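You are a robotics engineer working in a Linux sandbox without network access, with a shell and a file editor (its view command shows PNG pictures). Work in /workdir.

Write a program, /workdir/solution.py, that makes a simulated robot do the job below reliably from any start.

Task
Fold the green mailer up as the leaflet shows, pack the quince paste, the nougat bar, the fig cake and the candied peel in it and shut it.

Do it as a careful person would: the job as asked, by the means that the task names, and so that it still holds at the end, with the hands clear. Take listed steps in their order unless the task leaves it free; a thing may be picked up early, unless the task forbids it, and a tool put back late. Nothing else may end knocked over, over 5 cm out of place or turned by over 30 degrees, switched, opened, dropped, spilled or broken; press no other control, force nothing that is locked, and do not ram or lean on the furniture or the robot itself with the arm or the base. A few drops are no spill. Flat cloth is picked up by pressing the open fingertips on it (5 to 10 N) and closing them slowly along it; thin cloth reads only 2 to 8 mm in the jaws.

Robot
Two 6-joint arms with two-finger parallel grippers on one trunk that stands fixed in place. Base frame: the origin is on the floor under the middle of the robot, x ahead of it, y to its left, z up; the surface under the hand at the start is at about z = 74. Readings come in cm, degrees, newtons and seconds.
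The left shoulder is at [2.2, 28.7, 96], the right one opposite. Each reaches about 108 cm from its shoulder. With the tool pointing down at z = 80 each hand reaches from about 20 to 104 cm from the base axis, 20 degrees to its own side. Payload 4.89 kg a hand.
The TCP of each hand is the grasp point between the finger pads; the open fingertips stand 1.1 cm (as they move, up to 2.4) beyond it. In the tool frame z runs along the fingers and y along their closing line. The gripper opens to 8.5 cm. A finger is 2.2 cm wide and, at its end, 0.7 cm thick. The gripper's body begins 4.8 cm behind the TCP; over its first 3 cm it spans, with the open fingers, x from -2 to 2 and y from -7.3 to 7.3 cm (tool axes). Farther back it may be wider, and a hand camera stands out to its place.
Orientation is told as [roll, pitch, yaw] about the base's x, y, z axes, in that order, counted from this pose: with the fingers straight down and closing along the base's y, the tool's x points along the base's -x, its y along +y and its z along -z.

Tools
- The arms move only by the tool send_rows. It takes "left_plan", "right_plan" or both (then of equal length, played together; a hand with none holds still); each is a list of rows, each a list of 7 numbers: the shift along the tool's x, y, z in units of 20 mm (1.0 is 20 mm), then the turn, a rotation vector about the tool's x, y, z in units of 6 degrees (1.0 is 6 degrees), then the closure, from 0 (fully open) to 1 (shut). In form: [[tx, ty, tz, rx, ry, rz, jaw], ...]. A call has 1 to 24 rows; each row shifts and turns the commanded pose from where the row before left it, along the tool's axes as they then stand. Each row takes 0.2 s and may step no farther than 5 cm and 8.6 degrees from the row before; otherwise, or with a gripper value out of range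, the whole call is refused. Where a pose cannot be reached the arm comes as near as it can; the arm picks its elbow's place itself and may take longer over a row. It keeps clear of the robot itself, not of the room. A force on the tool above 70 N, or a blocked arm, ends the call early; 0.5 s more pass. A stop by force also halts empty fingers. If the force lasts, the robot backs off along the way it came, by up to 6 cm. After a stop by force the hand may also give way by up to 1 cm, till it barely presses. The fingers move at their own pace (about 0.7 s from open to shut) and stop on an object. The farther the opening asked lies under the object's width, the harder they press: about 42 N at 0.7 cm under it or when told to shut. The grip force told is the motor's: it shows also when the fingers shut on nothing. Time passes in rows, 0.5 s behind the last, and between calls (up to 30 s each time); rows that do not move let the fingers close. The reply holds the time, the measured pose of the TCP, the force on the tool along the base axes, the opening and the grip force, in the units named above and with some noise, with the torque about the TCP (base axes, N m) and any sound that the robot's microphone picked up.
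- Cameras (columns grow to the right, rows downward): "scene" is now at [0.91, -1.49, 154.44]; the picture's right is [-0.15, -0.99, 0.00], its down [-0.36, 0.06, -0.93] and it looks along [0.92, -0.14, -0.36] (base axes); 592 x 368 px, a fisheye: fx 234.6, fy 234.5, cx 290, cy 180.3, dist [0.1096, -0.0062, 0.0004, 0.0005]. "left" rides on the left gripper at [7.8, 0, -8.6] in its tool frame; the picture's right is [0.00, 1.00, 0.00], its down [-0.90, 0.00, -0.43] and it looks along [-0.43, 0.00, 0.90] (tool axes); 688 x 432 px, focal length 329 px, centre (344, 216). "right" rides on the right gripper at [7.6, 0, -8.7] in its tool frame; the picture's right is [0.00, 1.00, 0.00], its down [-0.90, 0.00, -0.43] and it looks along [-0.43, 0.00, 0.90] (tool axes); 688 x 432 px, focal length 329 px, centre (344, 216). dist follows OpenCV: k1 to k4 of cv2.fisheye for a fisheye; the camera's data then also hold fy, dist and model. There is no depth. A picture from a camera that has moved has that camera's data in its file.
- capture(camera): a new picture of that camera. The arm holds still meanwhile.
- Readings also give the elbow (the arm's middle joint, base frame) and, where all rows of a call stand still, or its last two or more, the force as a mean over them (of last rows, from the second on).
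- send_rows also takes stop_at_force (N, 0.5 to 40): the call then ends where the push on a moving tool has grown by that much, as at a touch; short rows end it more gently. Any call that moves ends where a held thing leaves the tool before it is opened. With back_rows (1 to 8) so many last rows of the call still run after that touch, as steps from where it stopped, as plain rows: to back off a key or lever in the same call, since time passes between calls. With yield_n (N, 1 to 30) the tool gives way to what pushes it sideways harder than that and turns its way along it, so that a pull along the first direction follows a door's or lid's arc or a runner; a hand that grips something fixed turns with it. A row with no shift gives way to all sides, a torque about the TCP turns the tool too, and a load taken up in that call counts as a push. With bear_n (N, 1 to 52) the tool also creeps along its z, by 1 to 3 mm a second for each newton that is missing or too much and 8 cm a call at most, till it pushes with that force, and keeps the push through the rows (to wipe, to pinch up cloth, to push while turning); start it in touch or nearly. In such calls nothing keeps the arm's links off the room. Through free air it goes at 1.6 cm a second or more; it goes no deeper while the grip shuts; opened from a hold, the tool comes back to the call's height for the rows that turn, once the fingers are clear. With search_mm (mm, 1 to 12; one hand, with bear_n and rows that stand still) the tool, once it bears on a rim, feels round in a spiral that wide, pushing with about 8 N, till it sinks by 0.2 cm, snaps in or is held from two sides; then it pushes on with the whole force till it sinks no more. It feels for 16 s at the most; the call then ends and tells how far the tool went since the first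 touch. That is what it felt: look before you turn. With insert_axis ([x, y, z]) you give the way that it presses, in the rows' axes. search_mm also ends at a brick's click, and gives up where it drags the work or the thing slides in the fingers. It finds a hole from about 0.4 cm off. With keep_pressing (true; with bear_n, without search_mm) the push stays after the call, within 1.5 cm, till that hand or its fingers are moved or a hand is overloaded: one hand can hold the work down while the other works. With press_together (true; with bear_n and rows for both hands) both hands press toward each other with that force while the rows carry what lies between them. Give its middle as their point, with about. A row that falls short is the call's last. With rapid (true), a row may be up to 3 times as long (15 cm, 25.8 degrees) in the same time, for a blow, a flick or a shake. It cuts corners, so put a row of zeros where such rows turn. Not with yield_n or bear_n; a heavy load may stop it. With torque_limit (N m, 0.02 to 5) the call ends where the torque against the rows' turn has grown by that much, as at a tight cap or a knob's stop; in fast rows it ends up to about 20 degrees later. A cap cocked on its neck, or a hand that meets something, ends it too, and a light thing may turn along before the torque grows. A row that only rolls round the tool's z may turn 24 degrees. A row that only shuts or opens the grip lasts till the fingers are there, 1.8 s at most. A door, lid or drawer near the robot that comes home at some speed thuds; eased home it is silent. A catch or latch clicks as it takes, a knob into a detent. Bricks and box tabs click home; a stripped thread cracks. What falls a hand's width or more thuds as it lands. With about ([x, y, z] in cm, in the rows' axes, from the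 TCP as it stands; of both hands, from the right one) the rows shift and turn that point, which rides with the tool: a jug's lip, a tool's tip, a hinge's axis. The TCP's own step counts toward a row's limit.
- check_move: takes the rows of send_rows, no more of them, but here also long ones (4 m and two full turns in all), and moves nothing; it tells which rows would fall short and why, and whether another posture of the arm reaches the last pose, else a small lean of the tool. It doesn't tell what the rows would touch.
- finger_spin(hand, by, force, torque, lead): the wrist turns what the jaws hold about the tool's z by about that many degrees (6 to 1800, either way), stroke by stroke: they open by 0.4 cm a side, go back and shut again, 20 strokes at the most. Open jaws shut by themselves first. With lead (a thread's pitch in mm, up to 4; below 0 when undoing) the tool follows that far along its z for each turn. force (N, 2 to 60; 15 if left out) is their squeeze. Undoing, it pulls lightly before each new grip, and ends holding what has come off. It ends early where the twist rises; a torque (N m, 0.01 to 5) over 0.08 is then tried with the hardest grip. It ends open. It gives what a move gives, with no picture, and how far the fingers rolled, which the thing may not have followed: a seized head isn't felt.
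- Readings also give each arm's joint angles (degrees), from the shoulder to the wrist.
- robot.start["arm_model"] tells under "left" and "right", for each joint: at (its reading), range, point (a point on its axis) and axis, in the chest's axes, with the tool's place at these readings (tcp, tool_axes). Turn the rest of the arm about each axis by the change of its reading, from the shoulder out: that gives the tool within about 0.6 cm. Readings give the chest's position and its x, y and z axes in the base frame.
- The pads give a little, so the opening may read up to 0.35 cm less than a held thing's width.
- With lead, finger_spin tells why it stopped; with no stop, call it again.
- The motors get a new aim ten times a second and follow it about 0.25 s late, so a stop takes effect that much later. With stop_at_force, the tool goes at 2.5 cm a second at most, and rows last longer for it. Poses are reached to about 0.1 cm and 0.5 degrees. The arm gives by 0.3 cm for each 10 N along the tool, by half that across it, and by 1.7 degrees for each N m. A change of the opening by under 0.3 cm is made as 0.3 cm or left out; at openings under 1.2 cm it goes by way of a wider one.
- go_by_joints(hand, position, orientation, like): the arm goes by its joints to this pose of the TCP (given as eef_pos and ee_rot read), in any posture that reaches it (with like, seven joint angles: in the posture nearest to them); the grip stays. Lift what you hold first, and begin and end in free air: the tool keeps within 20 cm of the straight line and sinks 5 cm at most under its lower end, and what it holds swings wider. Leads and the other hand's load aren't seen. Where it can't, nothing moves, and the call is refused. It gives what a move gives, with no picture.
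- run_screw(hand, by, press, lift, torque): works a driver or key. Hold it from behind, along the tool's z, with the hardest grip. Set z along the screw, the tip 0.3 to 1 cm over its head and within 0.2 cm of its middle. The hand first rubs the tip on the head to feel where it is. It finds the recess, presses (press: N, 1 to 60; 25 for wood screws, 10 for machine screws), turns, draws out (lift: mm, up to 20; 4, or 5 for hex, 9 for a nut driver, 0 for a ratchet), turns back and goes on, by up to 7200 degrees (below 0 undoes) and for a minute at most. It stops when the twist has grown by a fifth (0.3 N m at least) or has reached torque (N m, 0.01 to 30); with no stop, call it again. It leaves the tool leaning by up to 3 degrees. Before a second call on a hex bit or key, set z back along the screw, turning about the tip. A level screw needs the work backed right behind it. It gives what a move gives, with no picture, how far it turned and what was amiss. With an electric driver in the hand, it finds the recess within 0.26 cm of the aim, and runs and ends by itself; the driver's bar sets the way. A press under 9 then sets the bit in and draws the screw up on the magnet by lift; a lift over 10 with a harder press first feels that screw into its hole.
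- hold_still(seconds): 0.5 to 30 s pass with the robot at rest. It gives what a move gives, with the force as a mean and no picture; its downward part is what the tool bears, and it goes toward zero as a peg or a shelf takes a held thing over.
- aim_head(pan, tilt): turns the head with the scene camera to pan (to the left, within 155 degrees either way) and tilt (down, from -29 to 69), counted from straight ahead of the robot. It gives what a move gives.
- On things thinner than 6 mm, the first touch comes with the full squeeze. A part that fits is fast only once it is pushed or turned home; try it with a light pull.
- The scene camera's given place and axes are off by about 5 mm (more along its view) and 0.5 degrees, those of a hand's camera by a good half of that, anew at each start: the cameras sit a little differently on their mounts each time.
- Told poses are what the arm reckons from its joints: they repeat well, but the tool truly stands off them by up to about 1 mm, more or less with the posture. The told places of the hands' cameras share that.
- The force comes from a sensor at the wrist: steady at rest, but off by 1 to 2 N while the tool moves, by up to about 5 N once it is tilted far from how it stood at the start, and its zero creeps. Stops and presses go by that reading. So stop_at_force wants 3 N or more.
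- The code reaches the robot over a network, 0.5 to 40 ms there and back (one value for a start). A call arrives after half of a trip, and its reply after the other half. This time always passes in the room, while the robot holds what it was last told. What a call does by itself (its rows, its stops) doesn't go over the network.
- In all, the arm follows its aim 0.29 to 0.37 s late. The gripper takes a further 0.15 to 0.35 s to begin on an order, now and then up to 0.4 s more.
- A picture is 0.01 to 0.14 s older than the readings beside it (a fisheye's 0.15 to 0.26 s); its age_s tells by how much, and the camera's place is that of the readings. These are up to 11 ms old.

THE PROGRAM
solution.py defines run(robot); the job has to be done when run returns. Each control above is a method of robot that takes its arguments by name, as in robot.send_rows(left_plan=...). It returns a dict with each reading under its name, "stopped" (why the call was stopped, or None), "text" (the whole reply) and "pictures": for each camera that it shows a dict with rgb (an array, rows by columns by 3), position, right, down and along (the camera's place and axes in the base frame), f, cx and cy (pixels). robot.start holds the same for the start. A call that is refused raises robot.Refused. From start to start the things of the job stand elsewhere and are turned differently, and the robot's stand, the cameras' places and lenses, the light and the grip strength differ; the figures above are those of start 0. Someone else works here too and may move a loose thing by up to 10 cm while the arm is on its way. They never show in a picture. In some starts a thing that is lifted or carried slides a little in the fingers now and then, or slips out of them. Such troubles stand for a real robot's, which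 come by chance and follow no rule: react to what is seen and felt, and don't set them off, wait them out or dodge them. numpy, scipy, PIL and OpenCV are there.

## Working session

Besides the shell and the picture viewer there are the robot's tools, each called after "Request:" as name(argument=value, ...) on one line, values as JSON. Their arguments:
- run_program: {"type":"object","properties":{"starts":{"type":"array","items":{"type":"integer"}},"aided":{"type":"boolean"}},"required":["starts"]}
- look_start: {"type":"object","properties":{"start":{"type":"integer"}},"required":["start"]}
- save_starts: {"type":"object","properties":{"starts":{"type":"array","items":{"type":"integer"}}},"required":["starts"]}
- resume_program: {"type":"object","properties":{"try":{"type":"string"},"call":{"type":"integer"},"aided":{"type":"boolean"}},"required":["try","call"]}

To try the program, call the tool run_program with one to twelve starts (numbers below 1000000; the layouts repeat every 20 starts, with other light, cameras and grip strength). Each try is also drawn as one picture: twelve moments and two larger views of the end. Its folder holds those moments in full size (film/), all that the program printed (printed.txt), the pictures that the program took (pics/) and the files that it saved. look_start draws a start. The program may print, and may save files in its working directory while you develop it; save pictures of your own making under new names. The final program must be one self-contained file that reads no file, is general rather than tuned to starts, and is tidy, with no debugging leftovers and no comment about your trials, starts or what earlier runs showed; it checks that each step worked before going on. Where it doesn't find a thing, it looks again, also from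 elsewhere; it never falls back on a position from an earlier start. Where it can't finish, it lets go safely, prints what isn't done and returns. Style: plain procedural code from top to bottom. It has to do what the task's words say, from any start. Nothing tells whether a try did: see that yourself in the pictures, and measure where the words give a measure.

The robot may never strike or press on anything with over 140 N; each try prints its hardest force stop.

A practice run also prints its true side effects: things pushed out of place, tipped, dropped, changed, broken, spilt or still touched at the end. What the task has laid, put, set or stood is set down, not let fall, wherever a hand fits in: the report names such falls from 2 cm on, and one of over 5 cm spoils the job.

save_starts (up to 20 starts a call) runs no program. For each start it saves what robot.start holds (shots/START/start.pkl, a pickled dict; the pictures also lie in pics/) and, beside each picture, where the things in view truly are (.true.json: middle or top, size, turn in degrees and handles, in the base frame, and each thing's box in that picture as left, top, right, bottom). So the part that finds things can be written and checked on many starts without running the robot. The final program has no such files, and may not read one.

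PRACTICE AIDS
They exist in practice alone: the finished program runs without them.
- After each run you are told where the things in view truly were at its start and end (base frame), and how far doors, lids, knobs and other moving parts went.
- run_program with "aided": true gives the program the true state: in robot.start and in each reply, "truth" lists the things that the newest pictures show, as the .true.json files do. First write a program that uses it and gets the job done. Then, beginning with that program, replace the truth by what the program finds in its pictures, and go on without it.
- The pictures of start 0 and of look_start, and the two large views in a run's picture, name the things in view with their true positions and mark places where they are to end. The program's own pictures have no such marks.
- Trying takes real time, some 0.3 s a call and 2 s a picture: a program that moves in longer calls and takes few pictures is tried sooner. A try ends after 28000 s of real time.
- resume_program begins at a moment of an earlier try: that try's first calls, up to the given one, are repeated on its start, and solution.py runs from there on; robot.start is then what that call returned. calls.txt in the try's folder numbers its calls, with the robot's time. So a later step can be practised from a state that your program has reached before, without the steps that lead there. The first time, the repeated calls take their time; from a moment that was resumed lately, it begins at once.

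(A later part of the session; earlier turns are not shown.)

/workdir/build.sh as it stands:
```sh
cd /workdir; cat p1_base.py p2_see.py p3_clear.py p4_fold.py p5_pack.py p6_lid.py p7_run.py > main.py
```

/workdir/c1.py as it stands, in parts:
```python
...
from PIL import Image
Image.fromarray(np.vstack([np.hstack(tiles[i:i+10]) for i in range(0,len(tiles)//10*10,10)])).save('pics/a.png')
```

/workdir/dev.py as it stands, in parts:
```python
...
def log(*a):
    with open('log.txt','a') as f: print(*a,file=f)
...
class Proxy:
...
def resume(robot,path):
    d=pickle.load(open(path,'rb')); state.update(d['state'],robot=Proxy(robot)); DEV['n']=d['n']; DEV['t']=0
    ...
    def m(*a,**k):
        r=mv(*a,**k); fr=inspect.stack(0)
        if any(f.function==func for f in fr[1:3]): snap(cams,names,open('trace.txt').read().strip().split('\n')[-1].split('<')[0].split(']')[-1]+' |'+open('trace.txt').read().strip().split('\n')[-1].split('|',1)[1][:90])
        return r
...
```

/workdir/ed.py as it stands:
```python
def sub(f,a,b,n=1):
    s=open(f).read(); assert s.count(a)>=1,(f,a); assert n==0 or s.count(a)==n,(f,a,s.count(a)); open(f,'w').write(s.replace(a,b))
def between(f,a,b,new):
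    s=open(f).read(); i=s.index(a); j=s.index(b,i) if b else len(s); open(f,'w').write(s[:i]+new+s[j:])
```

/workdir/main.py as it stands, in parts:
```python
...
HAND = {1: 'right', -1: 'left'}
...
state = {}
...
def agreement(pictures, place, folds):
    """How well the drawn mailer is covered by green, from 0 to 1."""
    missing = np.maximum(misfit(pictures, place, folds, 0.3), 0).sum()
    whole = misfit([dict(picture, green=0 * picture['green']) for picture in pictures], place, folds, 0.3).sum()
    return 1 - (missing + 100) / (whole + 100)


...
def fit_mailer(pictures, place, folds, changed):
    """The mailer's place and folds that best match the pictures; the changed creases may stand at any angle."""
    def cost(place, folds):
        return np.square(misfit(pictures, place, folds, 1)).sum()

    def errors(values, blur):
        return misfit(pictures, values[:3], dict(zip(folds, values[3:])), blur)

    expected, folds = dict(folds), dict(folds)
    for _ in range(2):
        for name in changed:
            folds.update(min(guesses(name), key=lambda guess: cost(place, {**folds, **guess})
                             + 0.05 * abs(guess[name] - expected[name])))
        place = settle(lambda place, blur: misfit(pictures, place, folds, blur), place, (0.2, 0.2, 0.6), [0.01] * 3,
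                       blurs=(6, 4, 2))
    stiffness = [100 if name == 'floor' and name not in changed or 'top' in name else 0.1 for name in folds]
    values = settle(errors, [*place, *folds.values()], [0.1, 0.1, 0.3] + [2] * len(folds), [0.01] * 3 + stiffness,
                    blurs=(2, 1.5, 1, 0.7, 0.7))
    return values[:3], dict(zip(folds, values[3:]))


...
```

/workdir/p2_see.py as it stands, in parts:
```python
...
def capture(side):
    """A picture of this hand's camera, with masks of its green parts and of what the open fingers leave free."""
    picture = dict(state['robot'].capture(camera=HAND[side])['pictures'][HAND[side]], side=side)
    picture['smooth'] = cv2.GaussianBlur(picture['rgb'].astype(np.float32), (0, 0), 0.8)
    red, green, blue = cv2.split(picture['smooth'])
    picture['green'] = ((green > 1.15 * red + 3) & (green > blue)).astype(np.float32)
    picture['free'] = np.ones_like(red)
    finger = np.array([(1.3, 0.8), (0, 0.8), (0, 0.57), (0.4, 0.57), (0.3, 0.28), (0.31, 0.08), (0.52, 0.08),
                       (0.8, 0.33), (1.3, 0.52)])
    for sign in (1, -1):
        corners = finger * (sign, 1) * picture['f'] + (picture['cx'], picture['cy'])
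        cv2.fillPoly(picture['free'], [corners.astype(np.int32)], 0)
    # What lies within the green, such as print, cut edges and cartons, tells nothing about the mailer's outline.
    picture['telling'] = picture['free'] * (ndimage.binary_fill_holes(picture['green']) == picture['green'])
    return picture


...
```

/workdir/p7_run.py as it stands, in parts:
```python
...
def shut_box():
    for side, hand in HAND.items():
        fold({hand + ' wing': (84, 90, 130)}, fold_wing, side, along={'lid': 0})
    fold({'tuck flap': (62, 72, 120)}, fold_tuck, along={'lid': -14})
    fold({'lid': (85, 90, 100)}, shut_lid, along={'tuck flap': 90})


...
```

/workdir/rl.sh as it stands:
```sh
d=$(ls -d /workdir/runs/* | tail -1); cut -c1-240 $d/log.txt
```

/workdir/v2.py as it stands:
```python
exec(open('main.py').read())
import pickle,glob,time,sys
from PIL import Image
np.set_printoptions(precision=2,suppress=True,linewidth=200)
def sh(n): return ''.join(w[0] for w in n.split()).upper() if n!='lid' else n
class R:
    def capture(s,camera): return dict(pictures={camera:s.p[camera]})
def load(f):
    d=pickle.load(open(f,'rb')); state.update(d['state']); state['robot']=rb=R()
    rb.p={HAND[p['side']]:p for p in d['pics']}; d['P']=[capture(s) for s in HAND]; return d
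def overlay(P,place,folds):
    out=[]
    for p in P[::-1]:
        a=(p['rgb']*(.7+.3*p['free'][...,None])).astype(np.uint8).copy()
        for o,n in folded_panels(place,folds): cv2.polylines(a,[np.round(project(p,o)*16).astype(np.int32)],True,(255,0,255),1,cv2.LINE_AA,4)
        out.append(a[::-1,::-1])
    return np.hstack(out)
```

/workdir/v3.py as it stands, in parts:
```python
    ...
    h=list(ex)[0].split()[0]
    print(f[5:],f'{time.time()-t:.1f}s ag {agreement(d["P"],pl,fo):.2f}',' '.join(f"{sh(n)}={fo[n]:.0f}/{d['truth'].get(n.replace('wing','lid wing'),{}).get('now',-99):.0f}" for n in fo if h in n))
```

Request:
run_program(starts=[11], aided=true)

```text
start 11: the program ran to its end; ended at 789 s after 372 calls; force stops 0; side effects: none; picture: runs/048_start11/film.png
truly, at the start (base frame, cm): green mailer middle [74.6, -6.2, 74.1], turned 96.0 degrees; quince paste middle [88.6, 13.8, 74.9], turned -25.0 degrees; green mailer inside top [74.2, -6.3, 74.3], turned 96.0 degrees; nougat bar middle [75.2, 23.8, 74.8], turned -43.0 degrees; fig cake middle [66.4, -48.5, 74.9], turned -53.0 degrees; candied peel middle [88.5, -32.6, 74.8], turned 165.0 degrees; green mailer left lid wing middle [58.9, -18.8, 74.1], turned to 0.0 degrees (shut 90.0, open 0.0); green mailer right back ear middle [65.0, 4.8, 74.1], turned to 0.0 degrees (shut 90.0, open 0.0); green mailer right lid wing middle [56.5, 2.7, 74.1], turned to 0.0 degrees (shut 90.0, open 0.0); green mailer right inner wall middle [72.6, 12.8, 74.1], turned to 0.0 degrees (shut 90.0, open 0.0); green mailer right wall top middle [72.9, 9.6, 74.1], turned to 0.0 degrees (shut 90.0, open 0.0); green mailer left back ear middle [67.6, -19.1, 74.1], turned to 0.0 degrees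 (shut 90.0, open 0.0); green mailer right outer wall middle [73.3, 6.4, 74.1], turned to -0.0 degrees (shut 90.0, open 0.0); green mailer tuck flap middle [49.8, -8.9, 74.1], turned to -0.0 degrees (shut 90.0, open 0.0); green mailer lid middle [57.8, -8.1, 74.1], turned to -0.0 degrees (shut 90.0, open 0.0); green mailer left inner wall middle [76.7, -25.3, 74.1], turned to 0.0 degrees (shut 90.0, open 0.0)
truly, at the end (base frame, cm): green mailer middle [58.9, 0.2, 74.1], turned -89.0 degrees; quince paste middle [61.4, 4.6, 75.2], turned 89.0 degrees; green mailer inside top [59.3, 0.3, 74.3], turned -89.0 degrees; nougat bar middle [57.0, 3.9, 75.1], turned 91.0 degrees; fig cake middle [56.9, -3.9, 75.2], turned -89.0 degrees; candied peel middle [61.6, -3.6, 75.1], turned 91.0 degrees; green mailer left lid wing middle [64.4, 11.1, 85.5], turned to 0.0 degrees (shut 90.0, open 0.0); green mailer right lid wing middle [62.5, -8.3, 85.5], turned to 92.2 degrees (shut 90.0, open 0.0); green mailer tuck flap middle [64.6, 0.3, 93.5], turned to 0.3 degrees (shut 90.0, open 0.0); green mailer right wall top middle [59.0, -9.3, 79.9], turned to 92.1 degrees (shut 90.0, open 0.0); green mailer left wall top middle [58.8, 9.8, 79.9], turned to 92.5 degrees (shut 90.0, open 0.0); green mailer lid middle [64.6, 0.3, 85.4], turned to 0.0 degrees (shut 90.0, open 0.0); green mailer right outer wall middle [59.0, -9.6, 77.1], turned to 89.5 degrees (shut 90.0, open 0.0); green mailer left outer wall middle [58.8, 10.1, 77.1], turned to 89.5 degrees (shut 90.0, open 0.0); green mailer right inner wall middle [59.0, -8.9, 77.1], turned to 87.2 degrees (shut 90.0, open 0.0); green mailer left inner wall middle [58.8, 9.4, 77.1], turned to 86.8 degrees (shut 90.0, open 0.0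)
truly, parts that move: green mailer left lid wing turns from 90 (shut) to 0 (open) degrees: 0 at the start, -0.1 to 0.2 on the way, 0 at the end; green mailer right back ear turns from 90 (shut) to 0 (open) degrees: 0 at the start, -49.6 to 145.7 on the way, 89.5 at the end; green mailer right lid wing turns from 90 (shut) to 0 (open) degrees: 0 at the start, 0 to 156.3 on the way, 92.2 at the end; green mailer right inner wall turns from 90 (shut) to 0 (open) degrees: 0 at the start, 0 to 109.3 on the way, 87.2 at the end; green mailer right wall top turns from 90 (shut) to 0 (open) degrees: 0 at the start, -0.1 to 99.5 on the way, 92.1 at the end; green mailer left back ear turns from 90 (shut) to 0 (open) degrees: 0 at the start, -49.6 to 148 on the way, 89.5 at the end; green mailer right outer wall turns from 90 (shut) to 0 (open) degrees: -0 at the start, -0 to 90.4 on the way, 89.5 at the end; green mailer tuck flap turns from 90 (shut) to 0 (open) degrees: -0 at the start, -1.3 to 1.2 on the way, 0.3 at the end
Not done: shut it (the mailer is not to be seen as it should be).
```

```bash
cd /workdir && sh rl.sh | grep -v sweets
```

```text
#12 calibrate place 74.7 -6.3 96.2 err 0.13 -0.06 0.2 edge 48.20000000000033 {1: array([-0.02, -0.17,  0.42,  0.03,  0.26,  0.08]), -1: array([-0.19,  0.23,  0.54,  0.15,  0.18,  0.33])}
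#29 set_aside quince paste
#40 set_aside nougat bar
#51 set_aside candied peel
#65 slide_blank 68.9 4.4 171.2
#73 slide_blank 67.5 4.4 188.8
#81 slide_blank 64.0 1.6 249.7
#88 slide_blank 55.7 0.0 -90.0
#95 slide_blank 55.7 0.0 -90.0
#98 [180] place_blank place 56.5 0.8 -92.9 err 0.08 0.01 0.1
#120 [236] look place 56.7 0.8 -92.7 err 0.17 0.00 0.3 ag 0.98 clicks 0 F=1/1 FW=83/85 BW=34/0 RFE=-12/-10 LFE=-11/-10
#135 [283] look place 56.0 0.9 -94.0 err -0.01 0.08 -0.0 ag 0.96 clicks 0 F=1/1 BW=95/0 lid=5/7 RBE=-28/-26 LBE=-26/-26
#146 [300] look place 58.3 0.0 -89.6 err 0.04 0.04 0.4 ag 0.96 clicks 0 LW=-3/0
#163 [334] look place 58.5 0.2 -89.3 err 0.11 0.06 -0.3 ag 0.97 clicks 0 BW=88/0 lid=-22/-22 RFE=-16/-10 LW=1/0
#182 [385] look place 58.6 0.2 -89.1 err 0.15 0.02 -0.1 ag 0.98 clicks 0 BW=84/0 RFE=91/89 RBE=90/85
#201 [436] look place 58.6 0.2 -89.0 err 0.15 0.08 -0.0 ag 0.97 clicks 0 LFE=90/84 LBE=88/86
  !! #218 roll_side_wall:801<fold_side:822<fold_box:1052 stopped in row 5 (left hand): the held thing left the tool; the commanded pose is now the measured one
  !! #220 roll_side_wall:801<fold_side:822<fold_box:1052 stopped in row 5 (left hand): the held thing left the tool; the commanded pose is now the measured one
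  !! #225 roll_side_wall:803<fold_side:822<fold_box:1052 stopped in row 11 (left hand): the force on the tool changed by as much as was asked; the commanded pose now lies on the row's line, as far along as the tool got
  !! #230 roll_side_wall:809<fold_side:822<fold_box:1052 heard: click, click
#239 [510] look place 58.7 0.1 -89.2 err 0.08 -0.06 -0.2 ag 0.96 clicks 2 FW=90/85 BW=87/0 lid=-19/-22 LFE=90/90 LBE=88/90 LOW=90/90 LWT=90/93 LIW=90/86
  !! #253 roll_side_wall:797<fold_side:822<fold_box:1052 stopped in row 5 (right hand): the held thing left the tool; the commanded pose is now the measured one
  !! #259 roll_side_wall:801<fold_side:822<fold_box:1052 stopped in row 5 (right hand): the held thing left the tool; the commanded pose is now the measured one
  !! #263 roll_side_wall:803<fold_side:822<fold_box:1052 stopped in row 10 (right hand): the force on the tool changed by as much as was asked; the commanded pose now lies on the row's line, as far along as the tool got
  !! #268 roll_side_wall:809<fold_side:822<fold_box:1052 heard: click, click
#277 [580] look place 58.9 0.2 -89.5 err 0.23 0.04 -0.5 ag 0.95 clicks 4 ROW=91/90 RWT=90/92 RIW=90/87
#289 pack quince paste
#294 [617] look place 58.9 0.2 -89.1 err 0.23 0.00 -0.1 ag 0.95 clicks 4 FW=89/90 BW=90/89
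#306 pack nougat bar
#311 [654] look place 59.0 0.2 -89.1 err 0.27 -0.02 -0.1 ag 0.94 clicks 4
#323 pack fig cake
#328 [687] look place 59.0 0.2 -89.2 err 0.27 0.02 -0.2 ag 0.86 clicks 4
#340 pack candied peel
#345 [721] look place 59.0 0.2 -89.3 err 0.26 0.03 -0.3 ag 0.82 clicks 4 lid=-23/-22
#369 [782] look place 58.9 0.3 -89.8 err 0.00 0.13 -0.8 ag 0.60 clicks 4 lid=-23/0 RW=-0/92
```

```bash
cd /workdir && cat > v4.py <<'E'
exec(open('v2.py').read())
d=load(sys.argv[1]); state['place']=d['before']['place']; d['P']=[capture(s) for s in HAND]; ex=d['expected']
pl,fo=fit_mailer(d['P'],d['before']['place'],{**d['before']['folds'],**ex},ex)
print(pl,f'ag {agreement(d["P"],pl,fo):.2f}',' '.join(f"{sh(n)}={fo[n]:.0f}/{d['truth'].get(n.replace('wing','lid wing'),{}).get('now',-99):.0f}" for n in fo))
a=overlay(d['P'],pl,fo); b=np.hstack([np.dstack([255*p['telling']*(1-p['green']),255*p['green'],80*p['telling']])[::-1,::-1] for p in d['P'][::-1]]).astype(np.uint8)
Image.fromarray(np.vstack([a,b])).save('pics/a.png')
E
python3 v4.py runs/048_start11/s0369_look.pkl
```

```text
[ 58.9    0.3  -89.73] ag 0.75 F=1/-99 FW=91/90 BW=90/89 lid=2/0 TF=-3/0 RFE=92/90 LFE=90/90 RBE=89/85 LBE=88/90 ROW=91/90 LOW=92/90 RWT=90/92 LWT=90/92 RIW=90/87 LIW=90/87 RW=87/92 LW=-0/0
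```

View /workdir/pics/a.png

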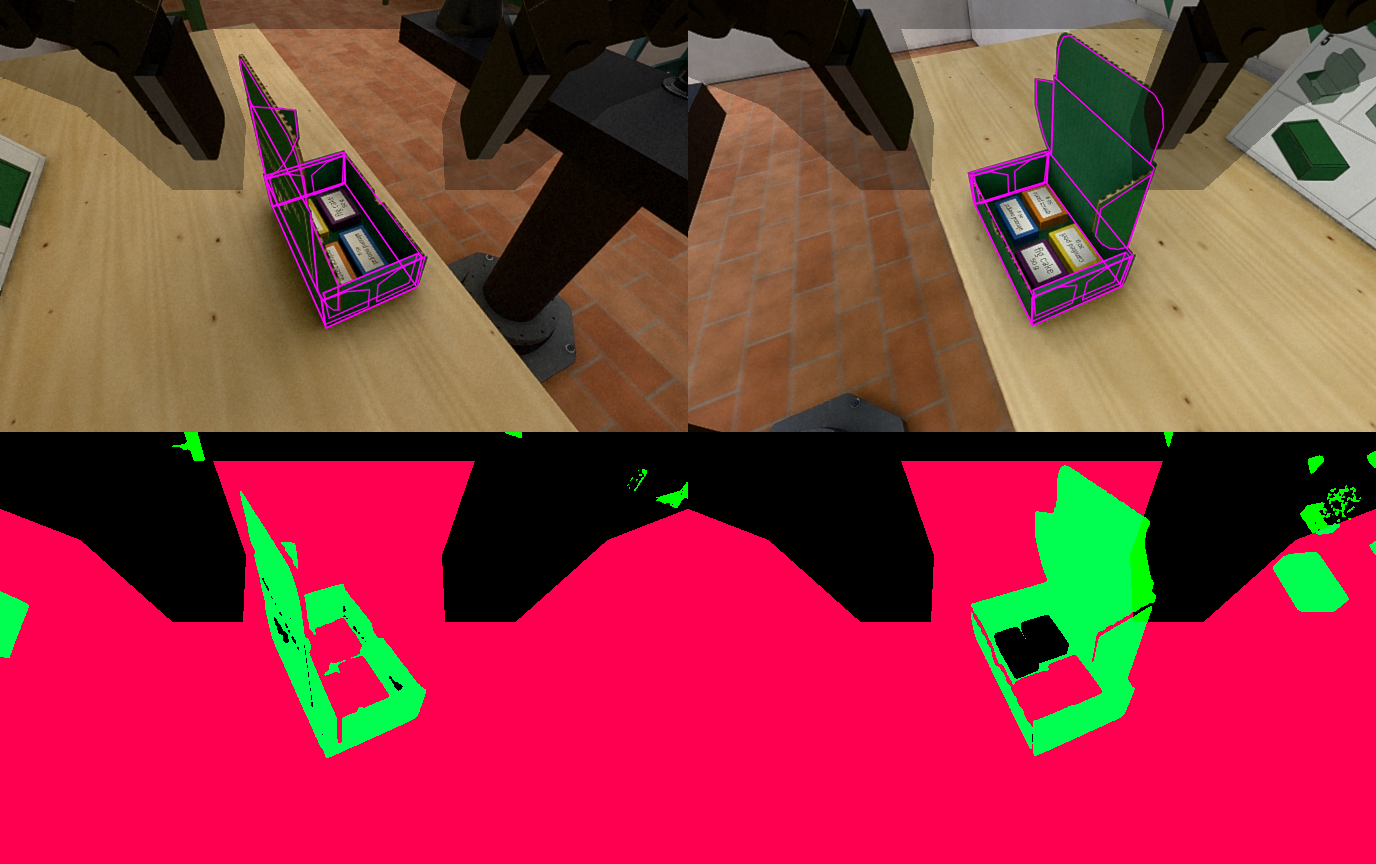

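```bash
cd /workdir && python3 - <<'E'
from ed import *
sub('p2_see.py',"""    picture['telling'] = picture['free'] * (ndimage.binary_fill_holes(picture['green']) == picture['green'])
""","""    joined = cv2.morphologyEx(picture['green'], cv2.MORPH_CLOSE, cv2.getStructuringElement(cv2.MORPH_ELLIPSE, (11, 11)))
    picture['telling'] = picture['free'] * (ndimage.binary_fill_holes(joined) == picture['green'])
""")
E
sh build.sh; cat > v5.py <<'E'
exec(open('v2.py').read())
for f in sys.argv[1:]:
    d=load(f); ex=d['expected']
    pl,fo=fit_mailer(d['P'],d['before']['place'],{**d['before']['folds'],**ex},ex); m=d['truth']['green mailer']
    print(f[5:-9],f'ag {agreement(d["P"],pl,fo):.2f} shifted {agreement(d["P"],pl+(3,3,0),fo):.2f}',pl-(*m['centre'][:2],m['yaw']),' '.join(f"{sh(n)}={fo[n]:.0f}/{d['truth'].get(n.replace('wing','lid wing'),{}).get('now',-99):.0f}" for n in ex))
E
python3 v5.py runs/048_start11/*_look.pkl
cat > solution.py <<'E'
exec(compile(open('/workdir/dev.py').read(),'dev.py','exec'))
def run(robot):
    resume(robot,'/workdir/runs/048_start11/s0345_look.pkl')
    try: shut_box()
    except Exception: log(traceback.format_exc()[-300:])
E
```

```text
048_start11/s0120 ag 0.98 shifted 0.76 [ 0.17 -0.    0.35] F=0/-99 BW=33/0 FW=83/85
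048_start11/s0135 ag 0.96 shifted 0.76 [-0.01  0.07 -0.09] F=1/-99 LBE=-29/-26 RBE=-28/-26 BW=96/0
048_start11/s0146 ag 0.97 shifted 0.77 [0.03 0.06 0.26] 
048_start11/s0163 ag 0.98 shifted 0.72 [ 0.12  0.05 -0.26] lid=-22/-22
048_start11/s0182 ag 0.98 shifted 0.70 [ 0.15  0.01 -0.1 ] RFE=90/89 RBE=90/85
048_start11/s0201 ag 0.98 shifted 0.69 [ 0.17  0.08 -0.06] LFE=90/84 LBE=88/86
048_start11/s0239 ag 0.97 shifted 0.68 [ 0.07 -0.08 -0.16] LOW=90/90
048_start11/s0277 ag 0.96 shifted 0.65 [ 0.19  0.01 -0.1 ] ROW=91/90
048_start11/s0294 ag 0.96 shifted 0.64 [ 0.19  0.03 -0.33] 
048_start11/s0311 ag 0.95 shifted 0.62 [ 0.21 -0.02 -0.17] 
048_start11/s0328 ag 0.95 shifted 0.61 [ 0.17  0.01 -0.2 ] 
048_start11/s0345 ag 0.95 shifted 0.58 [ 0.17  0.01 -0.04] 
048_start11/s0369 ag 0.93 shifted 0.66 [ 0.02  0.12 -0.77] lid=1/0 RW=86/92
```

Request:
resume_program(try="048_start11", call=345, aided=true)

```text
start 11: the program ran to its end; ended at 903 s after 75 calls; force stops 0; side effects: none; picture: runs/049_start11/film.png
truly, at the start (base frame, cm): green mailer middle [74.6, -6.2, 74.1], turned 96.0 degrees; quince paste middle [88.6, 13.8, 74.9], turned -25.0 degrees; green mailer inside top [74.2, -6.3, 74.3], turned 96.0 degrees; nougat bar middle [75.2, 23.8, 74.8], turned -43.0 degrees; fig cake middle [66.4, -48.5, 74.9], turned -53.0 degrees; candied peel middle [88.5, -32.6, 74.8], turned 165.0 degrees; green mailer left lid wing middle [58.9, -18.8, 74.1], turned to 0.0 degrees (shut 90.0, open 0.0); green mailer right back ear middle [65.0, 4.8, 74.1], turned to 0.0 degrees (shut 90.0, open 0.0); green mailer right lid wing middle [56.5, 2.7, 74.1], turned to 0.0 degrees (shut 90.0, open 0.0); green mailer right inner wall middle [72.6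, 12.8, 74.1], turned to 0.0 degrees (shut 90.0, open 0.0); green mailer right wall top middle [72.9, 9.6, 74.1], turned to 0.0 degrees (shut 90.0, open 0.0); green mailer left back ear middle [67.6, -19.1, 74.1], turned to 0.0 degrees (shut 90.0, open 0.0); green mailer right outer wall middle [73.3, 6.4, 74.1], turned to -0.0 degrees (shut 90.0, open 0.0); green mailer tuck flap middle [49.8, -8.9, 74.1], turned to -0.0 degrees (shut 90.0, open 0.0); green mailer lid middle [57.8, -8.1, 74.1], turned to -0.0 degrees (shut 90.0, open 0.0); green mailer left inner wall middle [76.7, -25.3, 74.1], turned to 0.0 degrees (shut 90.0, open 0.0)
truly, at the end (base frame, cm): green mailer middle [58.8, 0.3, 74.1], turned -90.0 degrees; green mailer left wall top middle [58.8, 9.8, 79.9], turned to 92.3 degrees (shut 90.0, open 0.0); green mailer right wall top middle [58.8, -9.2, 79.9], turned to 91.9 degrees (shut 90.0, open 0.0); green mailer right lid wing middle [58.8, -8.4, 77.6], turned to 90.2 degrees (shut 90.0, open 0.0); green mailer left lid wing middle [58.9, 8.9, 77.6], turned to 92.2 degrees (shut 90.0, open 0.0); green mailer left outer wall middle [58.8, 10.2, 77.1], turned to 89.5 degrees (shut 90.0, open 0.0); green mailer right outer wall middle [58.8, -9.6, 77.1], turned to 89.5 degrees (shut 90.0, open 0.0); green mailer left inner wall middle [58.8, 9.4, 77.1], turned to 87.0 degrees (shut 90.0, open 0.0); green mailer right inner wall middle [58.8, -8.8, 77.1], turned to 87.4 degrees (shut 90.0, open 0.0); green mailer lid middle [58.8, 0.3, 79.7], turned to 91.3 degrees (shut 90.0, open 0.0); green mailer front wall middle [53.1, 0.3, 77.0], turned to 89.3 degrees (shut 90.0, open 0.0); green mailer tuck flap middle [53.4, 0.3, 76.9], turned to 88.2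 degrees (shut 90.0, open 0.0); green mailer back wall middle [64.4, 0.3, 77.1], turned to 91.1 degrees (shut 90.0, open 0.0)
truly, parts that move: green mailer left lid wing turns from 90 (shut) to 0 (open) degrees: 0 at the start, -0.1 to 156.4 on the way, 92.2 at the end; green mailer right back ear turns from 90 (shut) to 0 (open) degrees: 0 at the start, -49.6 to 145.7 on the way, 89.5 at the end; green mailer right lid wing turns from 90 (shut) to 0 (open) degrees: 0 at the start, 0 to 156.1 on the way, 90.2 at the end; green mailer right inner wall turns from 90 (shut) to 0 (open) degrees: 0 at the start, 0 to 109.3 on the way, 87.4 at the end; green mailer right wall top turns from 90 (shut) to 0 (open) degrees: 0 at the start, -0.1 to 99.5 on the way, 91.9 at the end; green mailer left back ear turns from 90 (shut) to 0 (open) degrees: 0 at the start, -49.6 to 148 on the way, 89.5 at the end; green mailer right outer wall turns from 90 (shut) to 0 (open) degrees: -0 at the start, -0 to 90.4 on the way, 89.5 at the end; green mailer tuck flap turns from 90 (shut) to 0 (open) degrees: -0 at the start, -1.3 to 122.4 on the way, 88.2 at the end
```

```bash
cd /workdir && sh rl.sh | grep -v sweets
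```

```text
#361 [767] look place 59.0 0.3 -89.6 err 0.03 0.10 -0.6 ag 0.92 clicks 4 FW=91/91 BW=91/91 lid=1/0 TF=-3/-0 RFE=92/90 LFE=90/90 RBE=89/89 LBE=88/90 ROW=90/90 LOW=92/90 RWT=90/92 LWT=90/92 RIW=90/87 LIW=90/87 RW=86/90
#375 [802] look place 59.0 0.3 -89.7 err 0.00 0.05 -0.7 ag 0.93 clicks 4 lid=1/0 LW=91/92
#394 [844] look place 59.0 0.4 -90.2 err 0.13 0.09 -0.2 ag 0.93 clicks 4 lid=-13/-14 TF=69/71
#420 [902] look place 58.8 0.3 -90.1 err -0.01 0.03 -0.1 ag 0.92 clicks 4 lid=89/91 TF=90/88
```

View /workdir/runs/049_start11/film.png

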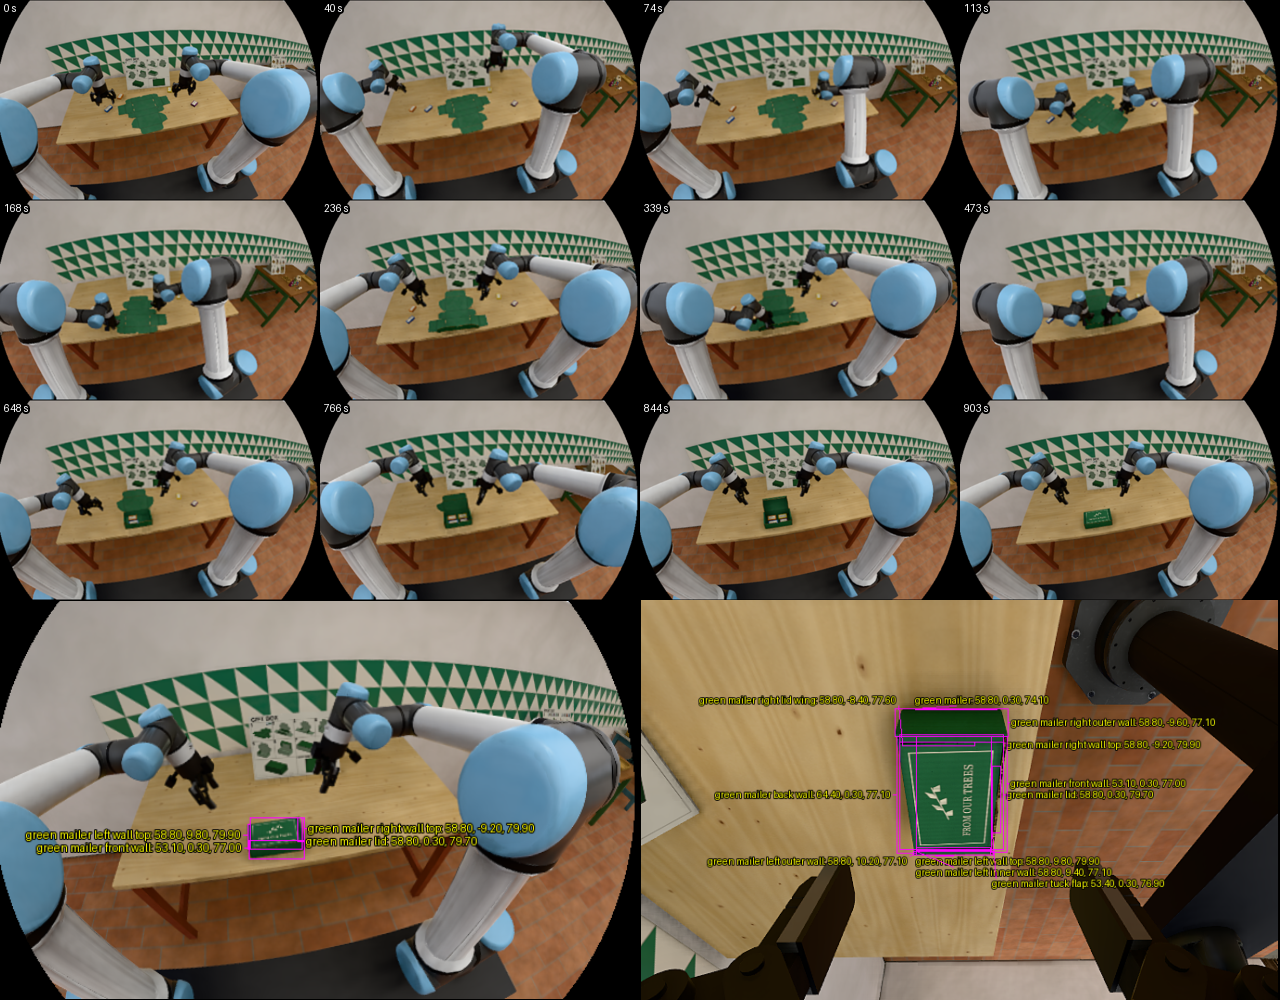

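```bash
cd /workdir && f(){ awk -v a=$2 -v b=$3 '{n=substr($1,2)+0; if(n>=a&&n<=b)print}' runs/$1/trace.txt | sed -e 's/<shut_box:[0-9]*//' | cut -c1-135; }; f 049_start11 395 416; cp main.py solution.py; cp main.py main_v1.py
```

```text
#395 [846] grip_front:720<shut_lid:969 |l -8.4 -5.7 7.2 F -0 2 -1 g3.97/0 |r 16.1 -0.9 27.0 F -1 0 -0 g8.48/0
#396 [849] grip_front:721<shut_lid:969 |l -6.2 -5.7 3.3 F -1 1 1 g3.97/0 |r 16.0 -0.9 27.0 F -0 0 -1 g8.48/0
#397 [851] set_jaws:188<grip_front:723<shut_lid:969 |l -6.2 -5.8 3.3 F 1 -1 5 g0.32/37 |r 16.0 -0.9 27.0 F -1 0 -1 g8.48/0
#398 [854] shut_lid:970 |l -6.1 -5.8 3.3 F -0 -1 7 g0.32/37 |r 1.0 5.8 15.7 F 1 -0 0 g8.48/0
#399 [856] shut_lid:971 |l -6.1 -5.8 3.3 F 0 -1 6 g0.32/37 |r 1.0 -0.4 16.8 F 1 1 0 g8.48/0
#400 [858] shut_lid:973 |l -6.1 -5.8 3.3 F 0 -0 6 g0.32/37 |r 1.0 1.3 16.2 F 2 -0 1 g5.21/0
#401 [860] shut_lid:973 |l -6.1 -5.7 3.3 F -0 1 4 g0.32/38 |r 1.0 1.3 15.3 F 1 -1 2 g5.21/1
#402 [862] shut_lid:973 |l -6.2 -5.7 3.3 F 0 0 7 g0.32/37 |r 1.0 1.4 14.6 F 2 -0 2 g5.21/1
#403 [864] shut_lid:973 |l -6.1 -5.7 3.3 F -0 -0 7 g0.32/37 |r 1.0 1.6 14.0 F 2 0 3 g4.51/2
#404 [866] shut_lid:973 |l -6.1 -5.7 3.3 F 0 1 3 g0.32/37 |r 1.0 1.7 13.9 F 1 -1 3 g4.00/2
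#405 [869] set_jaws:188<let_go:729<shut_lid:974 |l -6.2 -5.8 3.4 F -0 1 -1 g3.40/0 |r 1.0 1.7 13.9 F 1 -1 3 g3.97/2
#406 [870] let_go:730<shut_lid:974 |l -11.1 -5.7 11.9 F -0 1 -1 g3.40/0 |r 1.0 1.7 13.9 F 2 -1 3 g3.97/2
#407 [876] shut_lid:976 |l 0.9 10.7 4.2 F -1 2 -2 g0.00/34 |r 1.0 1.7 13.9 F 1 -1 3 g4.00/1
#408 [877] shut_lid:976 |l 1.0 8.5 2.7 F -1 2 -2 g0.00/34 |r 1.0 1.7 13.9 F 1 -1 3 g4.00/2
#409 [878] shut_lid:977 |l 0.9 7.1 2.7 F -0 2 -2 g0.00/34 |r 1.0 1.7 13.9 F 1 -1 3 g4.00/2
#410 [881] shut_lid:978 |l 0.9 7.1 2.7 F -1 2 -2 g0.00/34 |r 1.0 -2.3 10.2 F -1 -1 2 g4.00/3
#411 [884] shut_lid:979 |l 0.9 7.1 2.7 F -1 2 -2 g0.00/33 |r 1.0 -3.2 7.6 F -0 -1 0 g4.05/3
#412 [886] shut_lid:981 |l 0.9 7.1 2.7 F -0 2 -2 g0.00/34 |r 1.0 -4.0 7.9 F -0 -1 3 g4.64/1
#413 [889] shut_lid:982 |l 0.9 7.1 2.7 F -1 2 -2 g0.00/34 |r 1.1 -4.8 5.5 F 1 -0 3 g5.56/0
#414 [894] shut_lid:983 |l 0.9 7.1 2.7 F -0 2 -2 g0.00/33 |r 1.1 -4.8 5.5 F 1 -1 3 g5.56/1
#415 [897] shut_lid:984 |l -24.0 7.9 17.1 F -0 1 -2 g0.00/34 |r 1.0 -4.8 13.4 F 0 -0 -1 g5.56/0
#416 [901] take_pictures:423<look:464 |l -14.8 5.7 27.1 F -0 -0 -1 g8.53/0 |r 14.1 -7.6 27.1 F -1 0 -0 g8.53/0
```

```bash
cd /workdir && echo "exec(compile(open('/workdir/dev.py').read(),'dev.py','exec'))" > solution.py; cat > rs.sh <<'E'
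# short log of runs with this prefix
for d in /workdir/runs/$1*; do echo "== ${d##*/}"; grep -v -e sweets -e 'held thing left' -e '] place_blank' -e ' pack [a-z]' -e 'set_aside [a-z]' -e 'roll_side_wall.*as much as' $d/log.txt | sed -E 's/ place [-0-9. ]+ err [-0-9. ]+ ag/ ag/; s/ \{1: .*//; s/; the commanded.*//; s/<(fold|pack|shut)_box:[0-9]+//; s/ clicks / c/' | cut -c1-150; done
E
```

```text
(no output)
```

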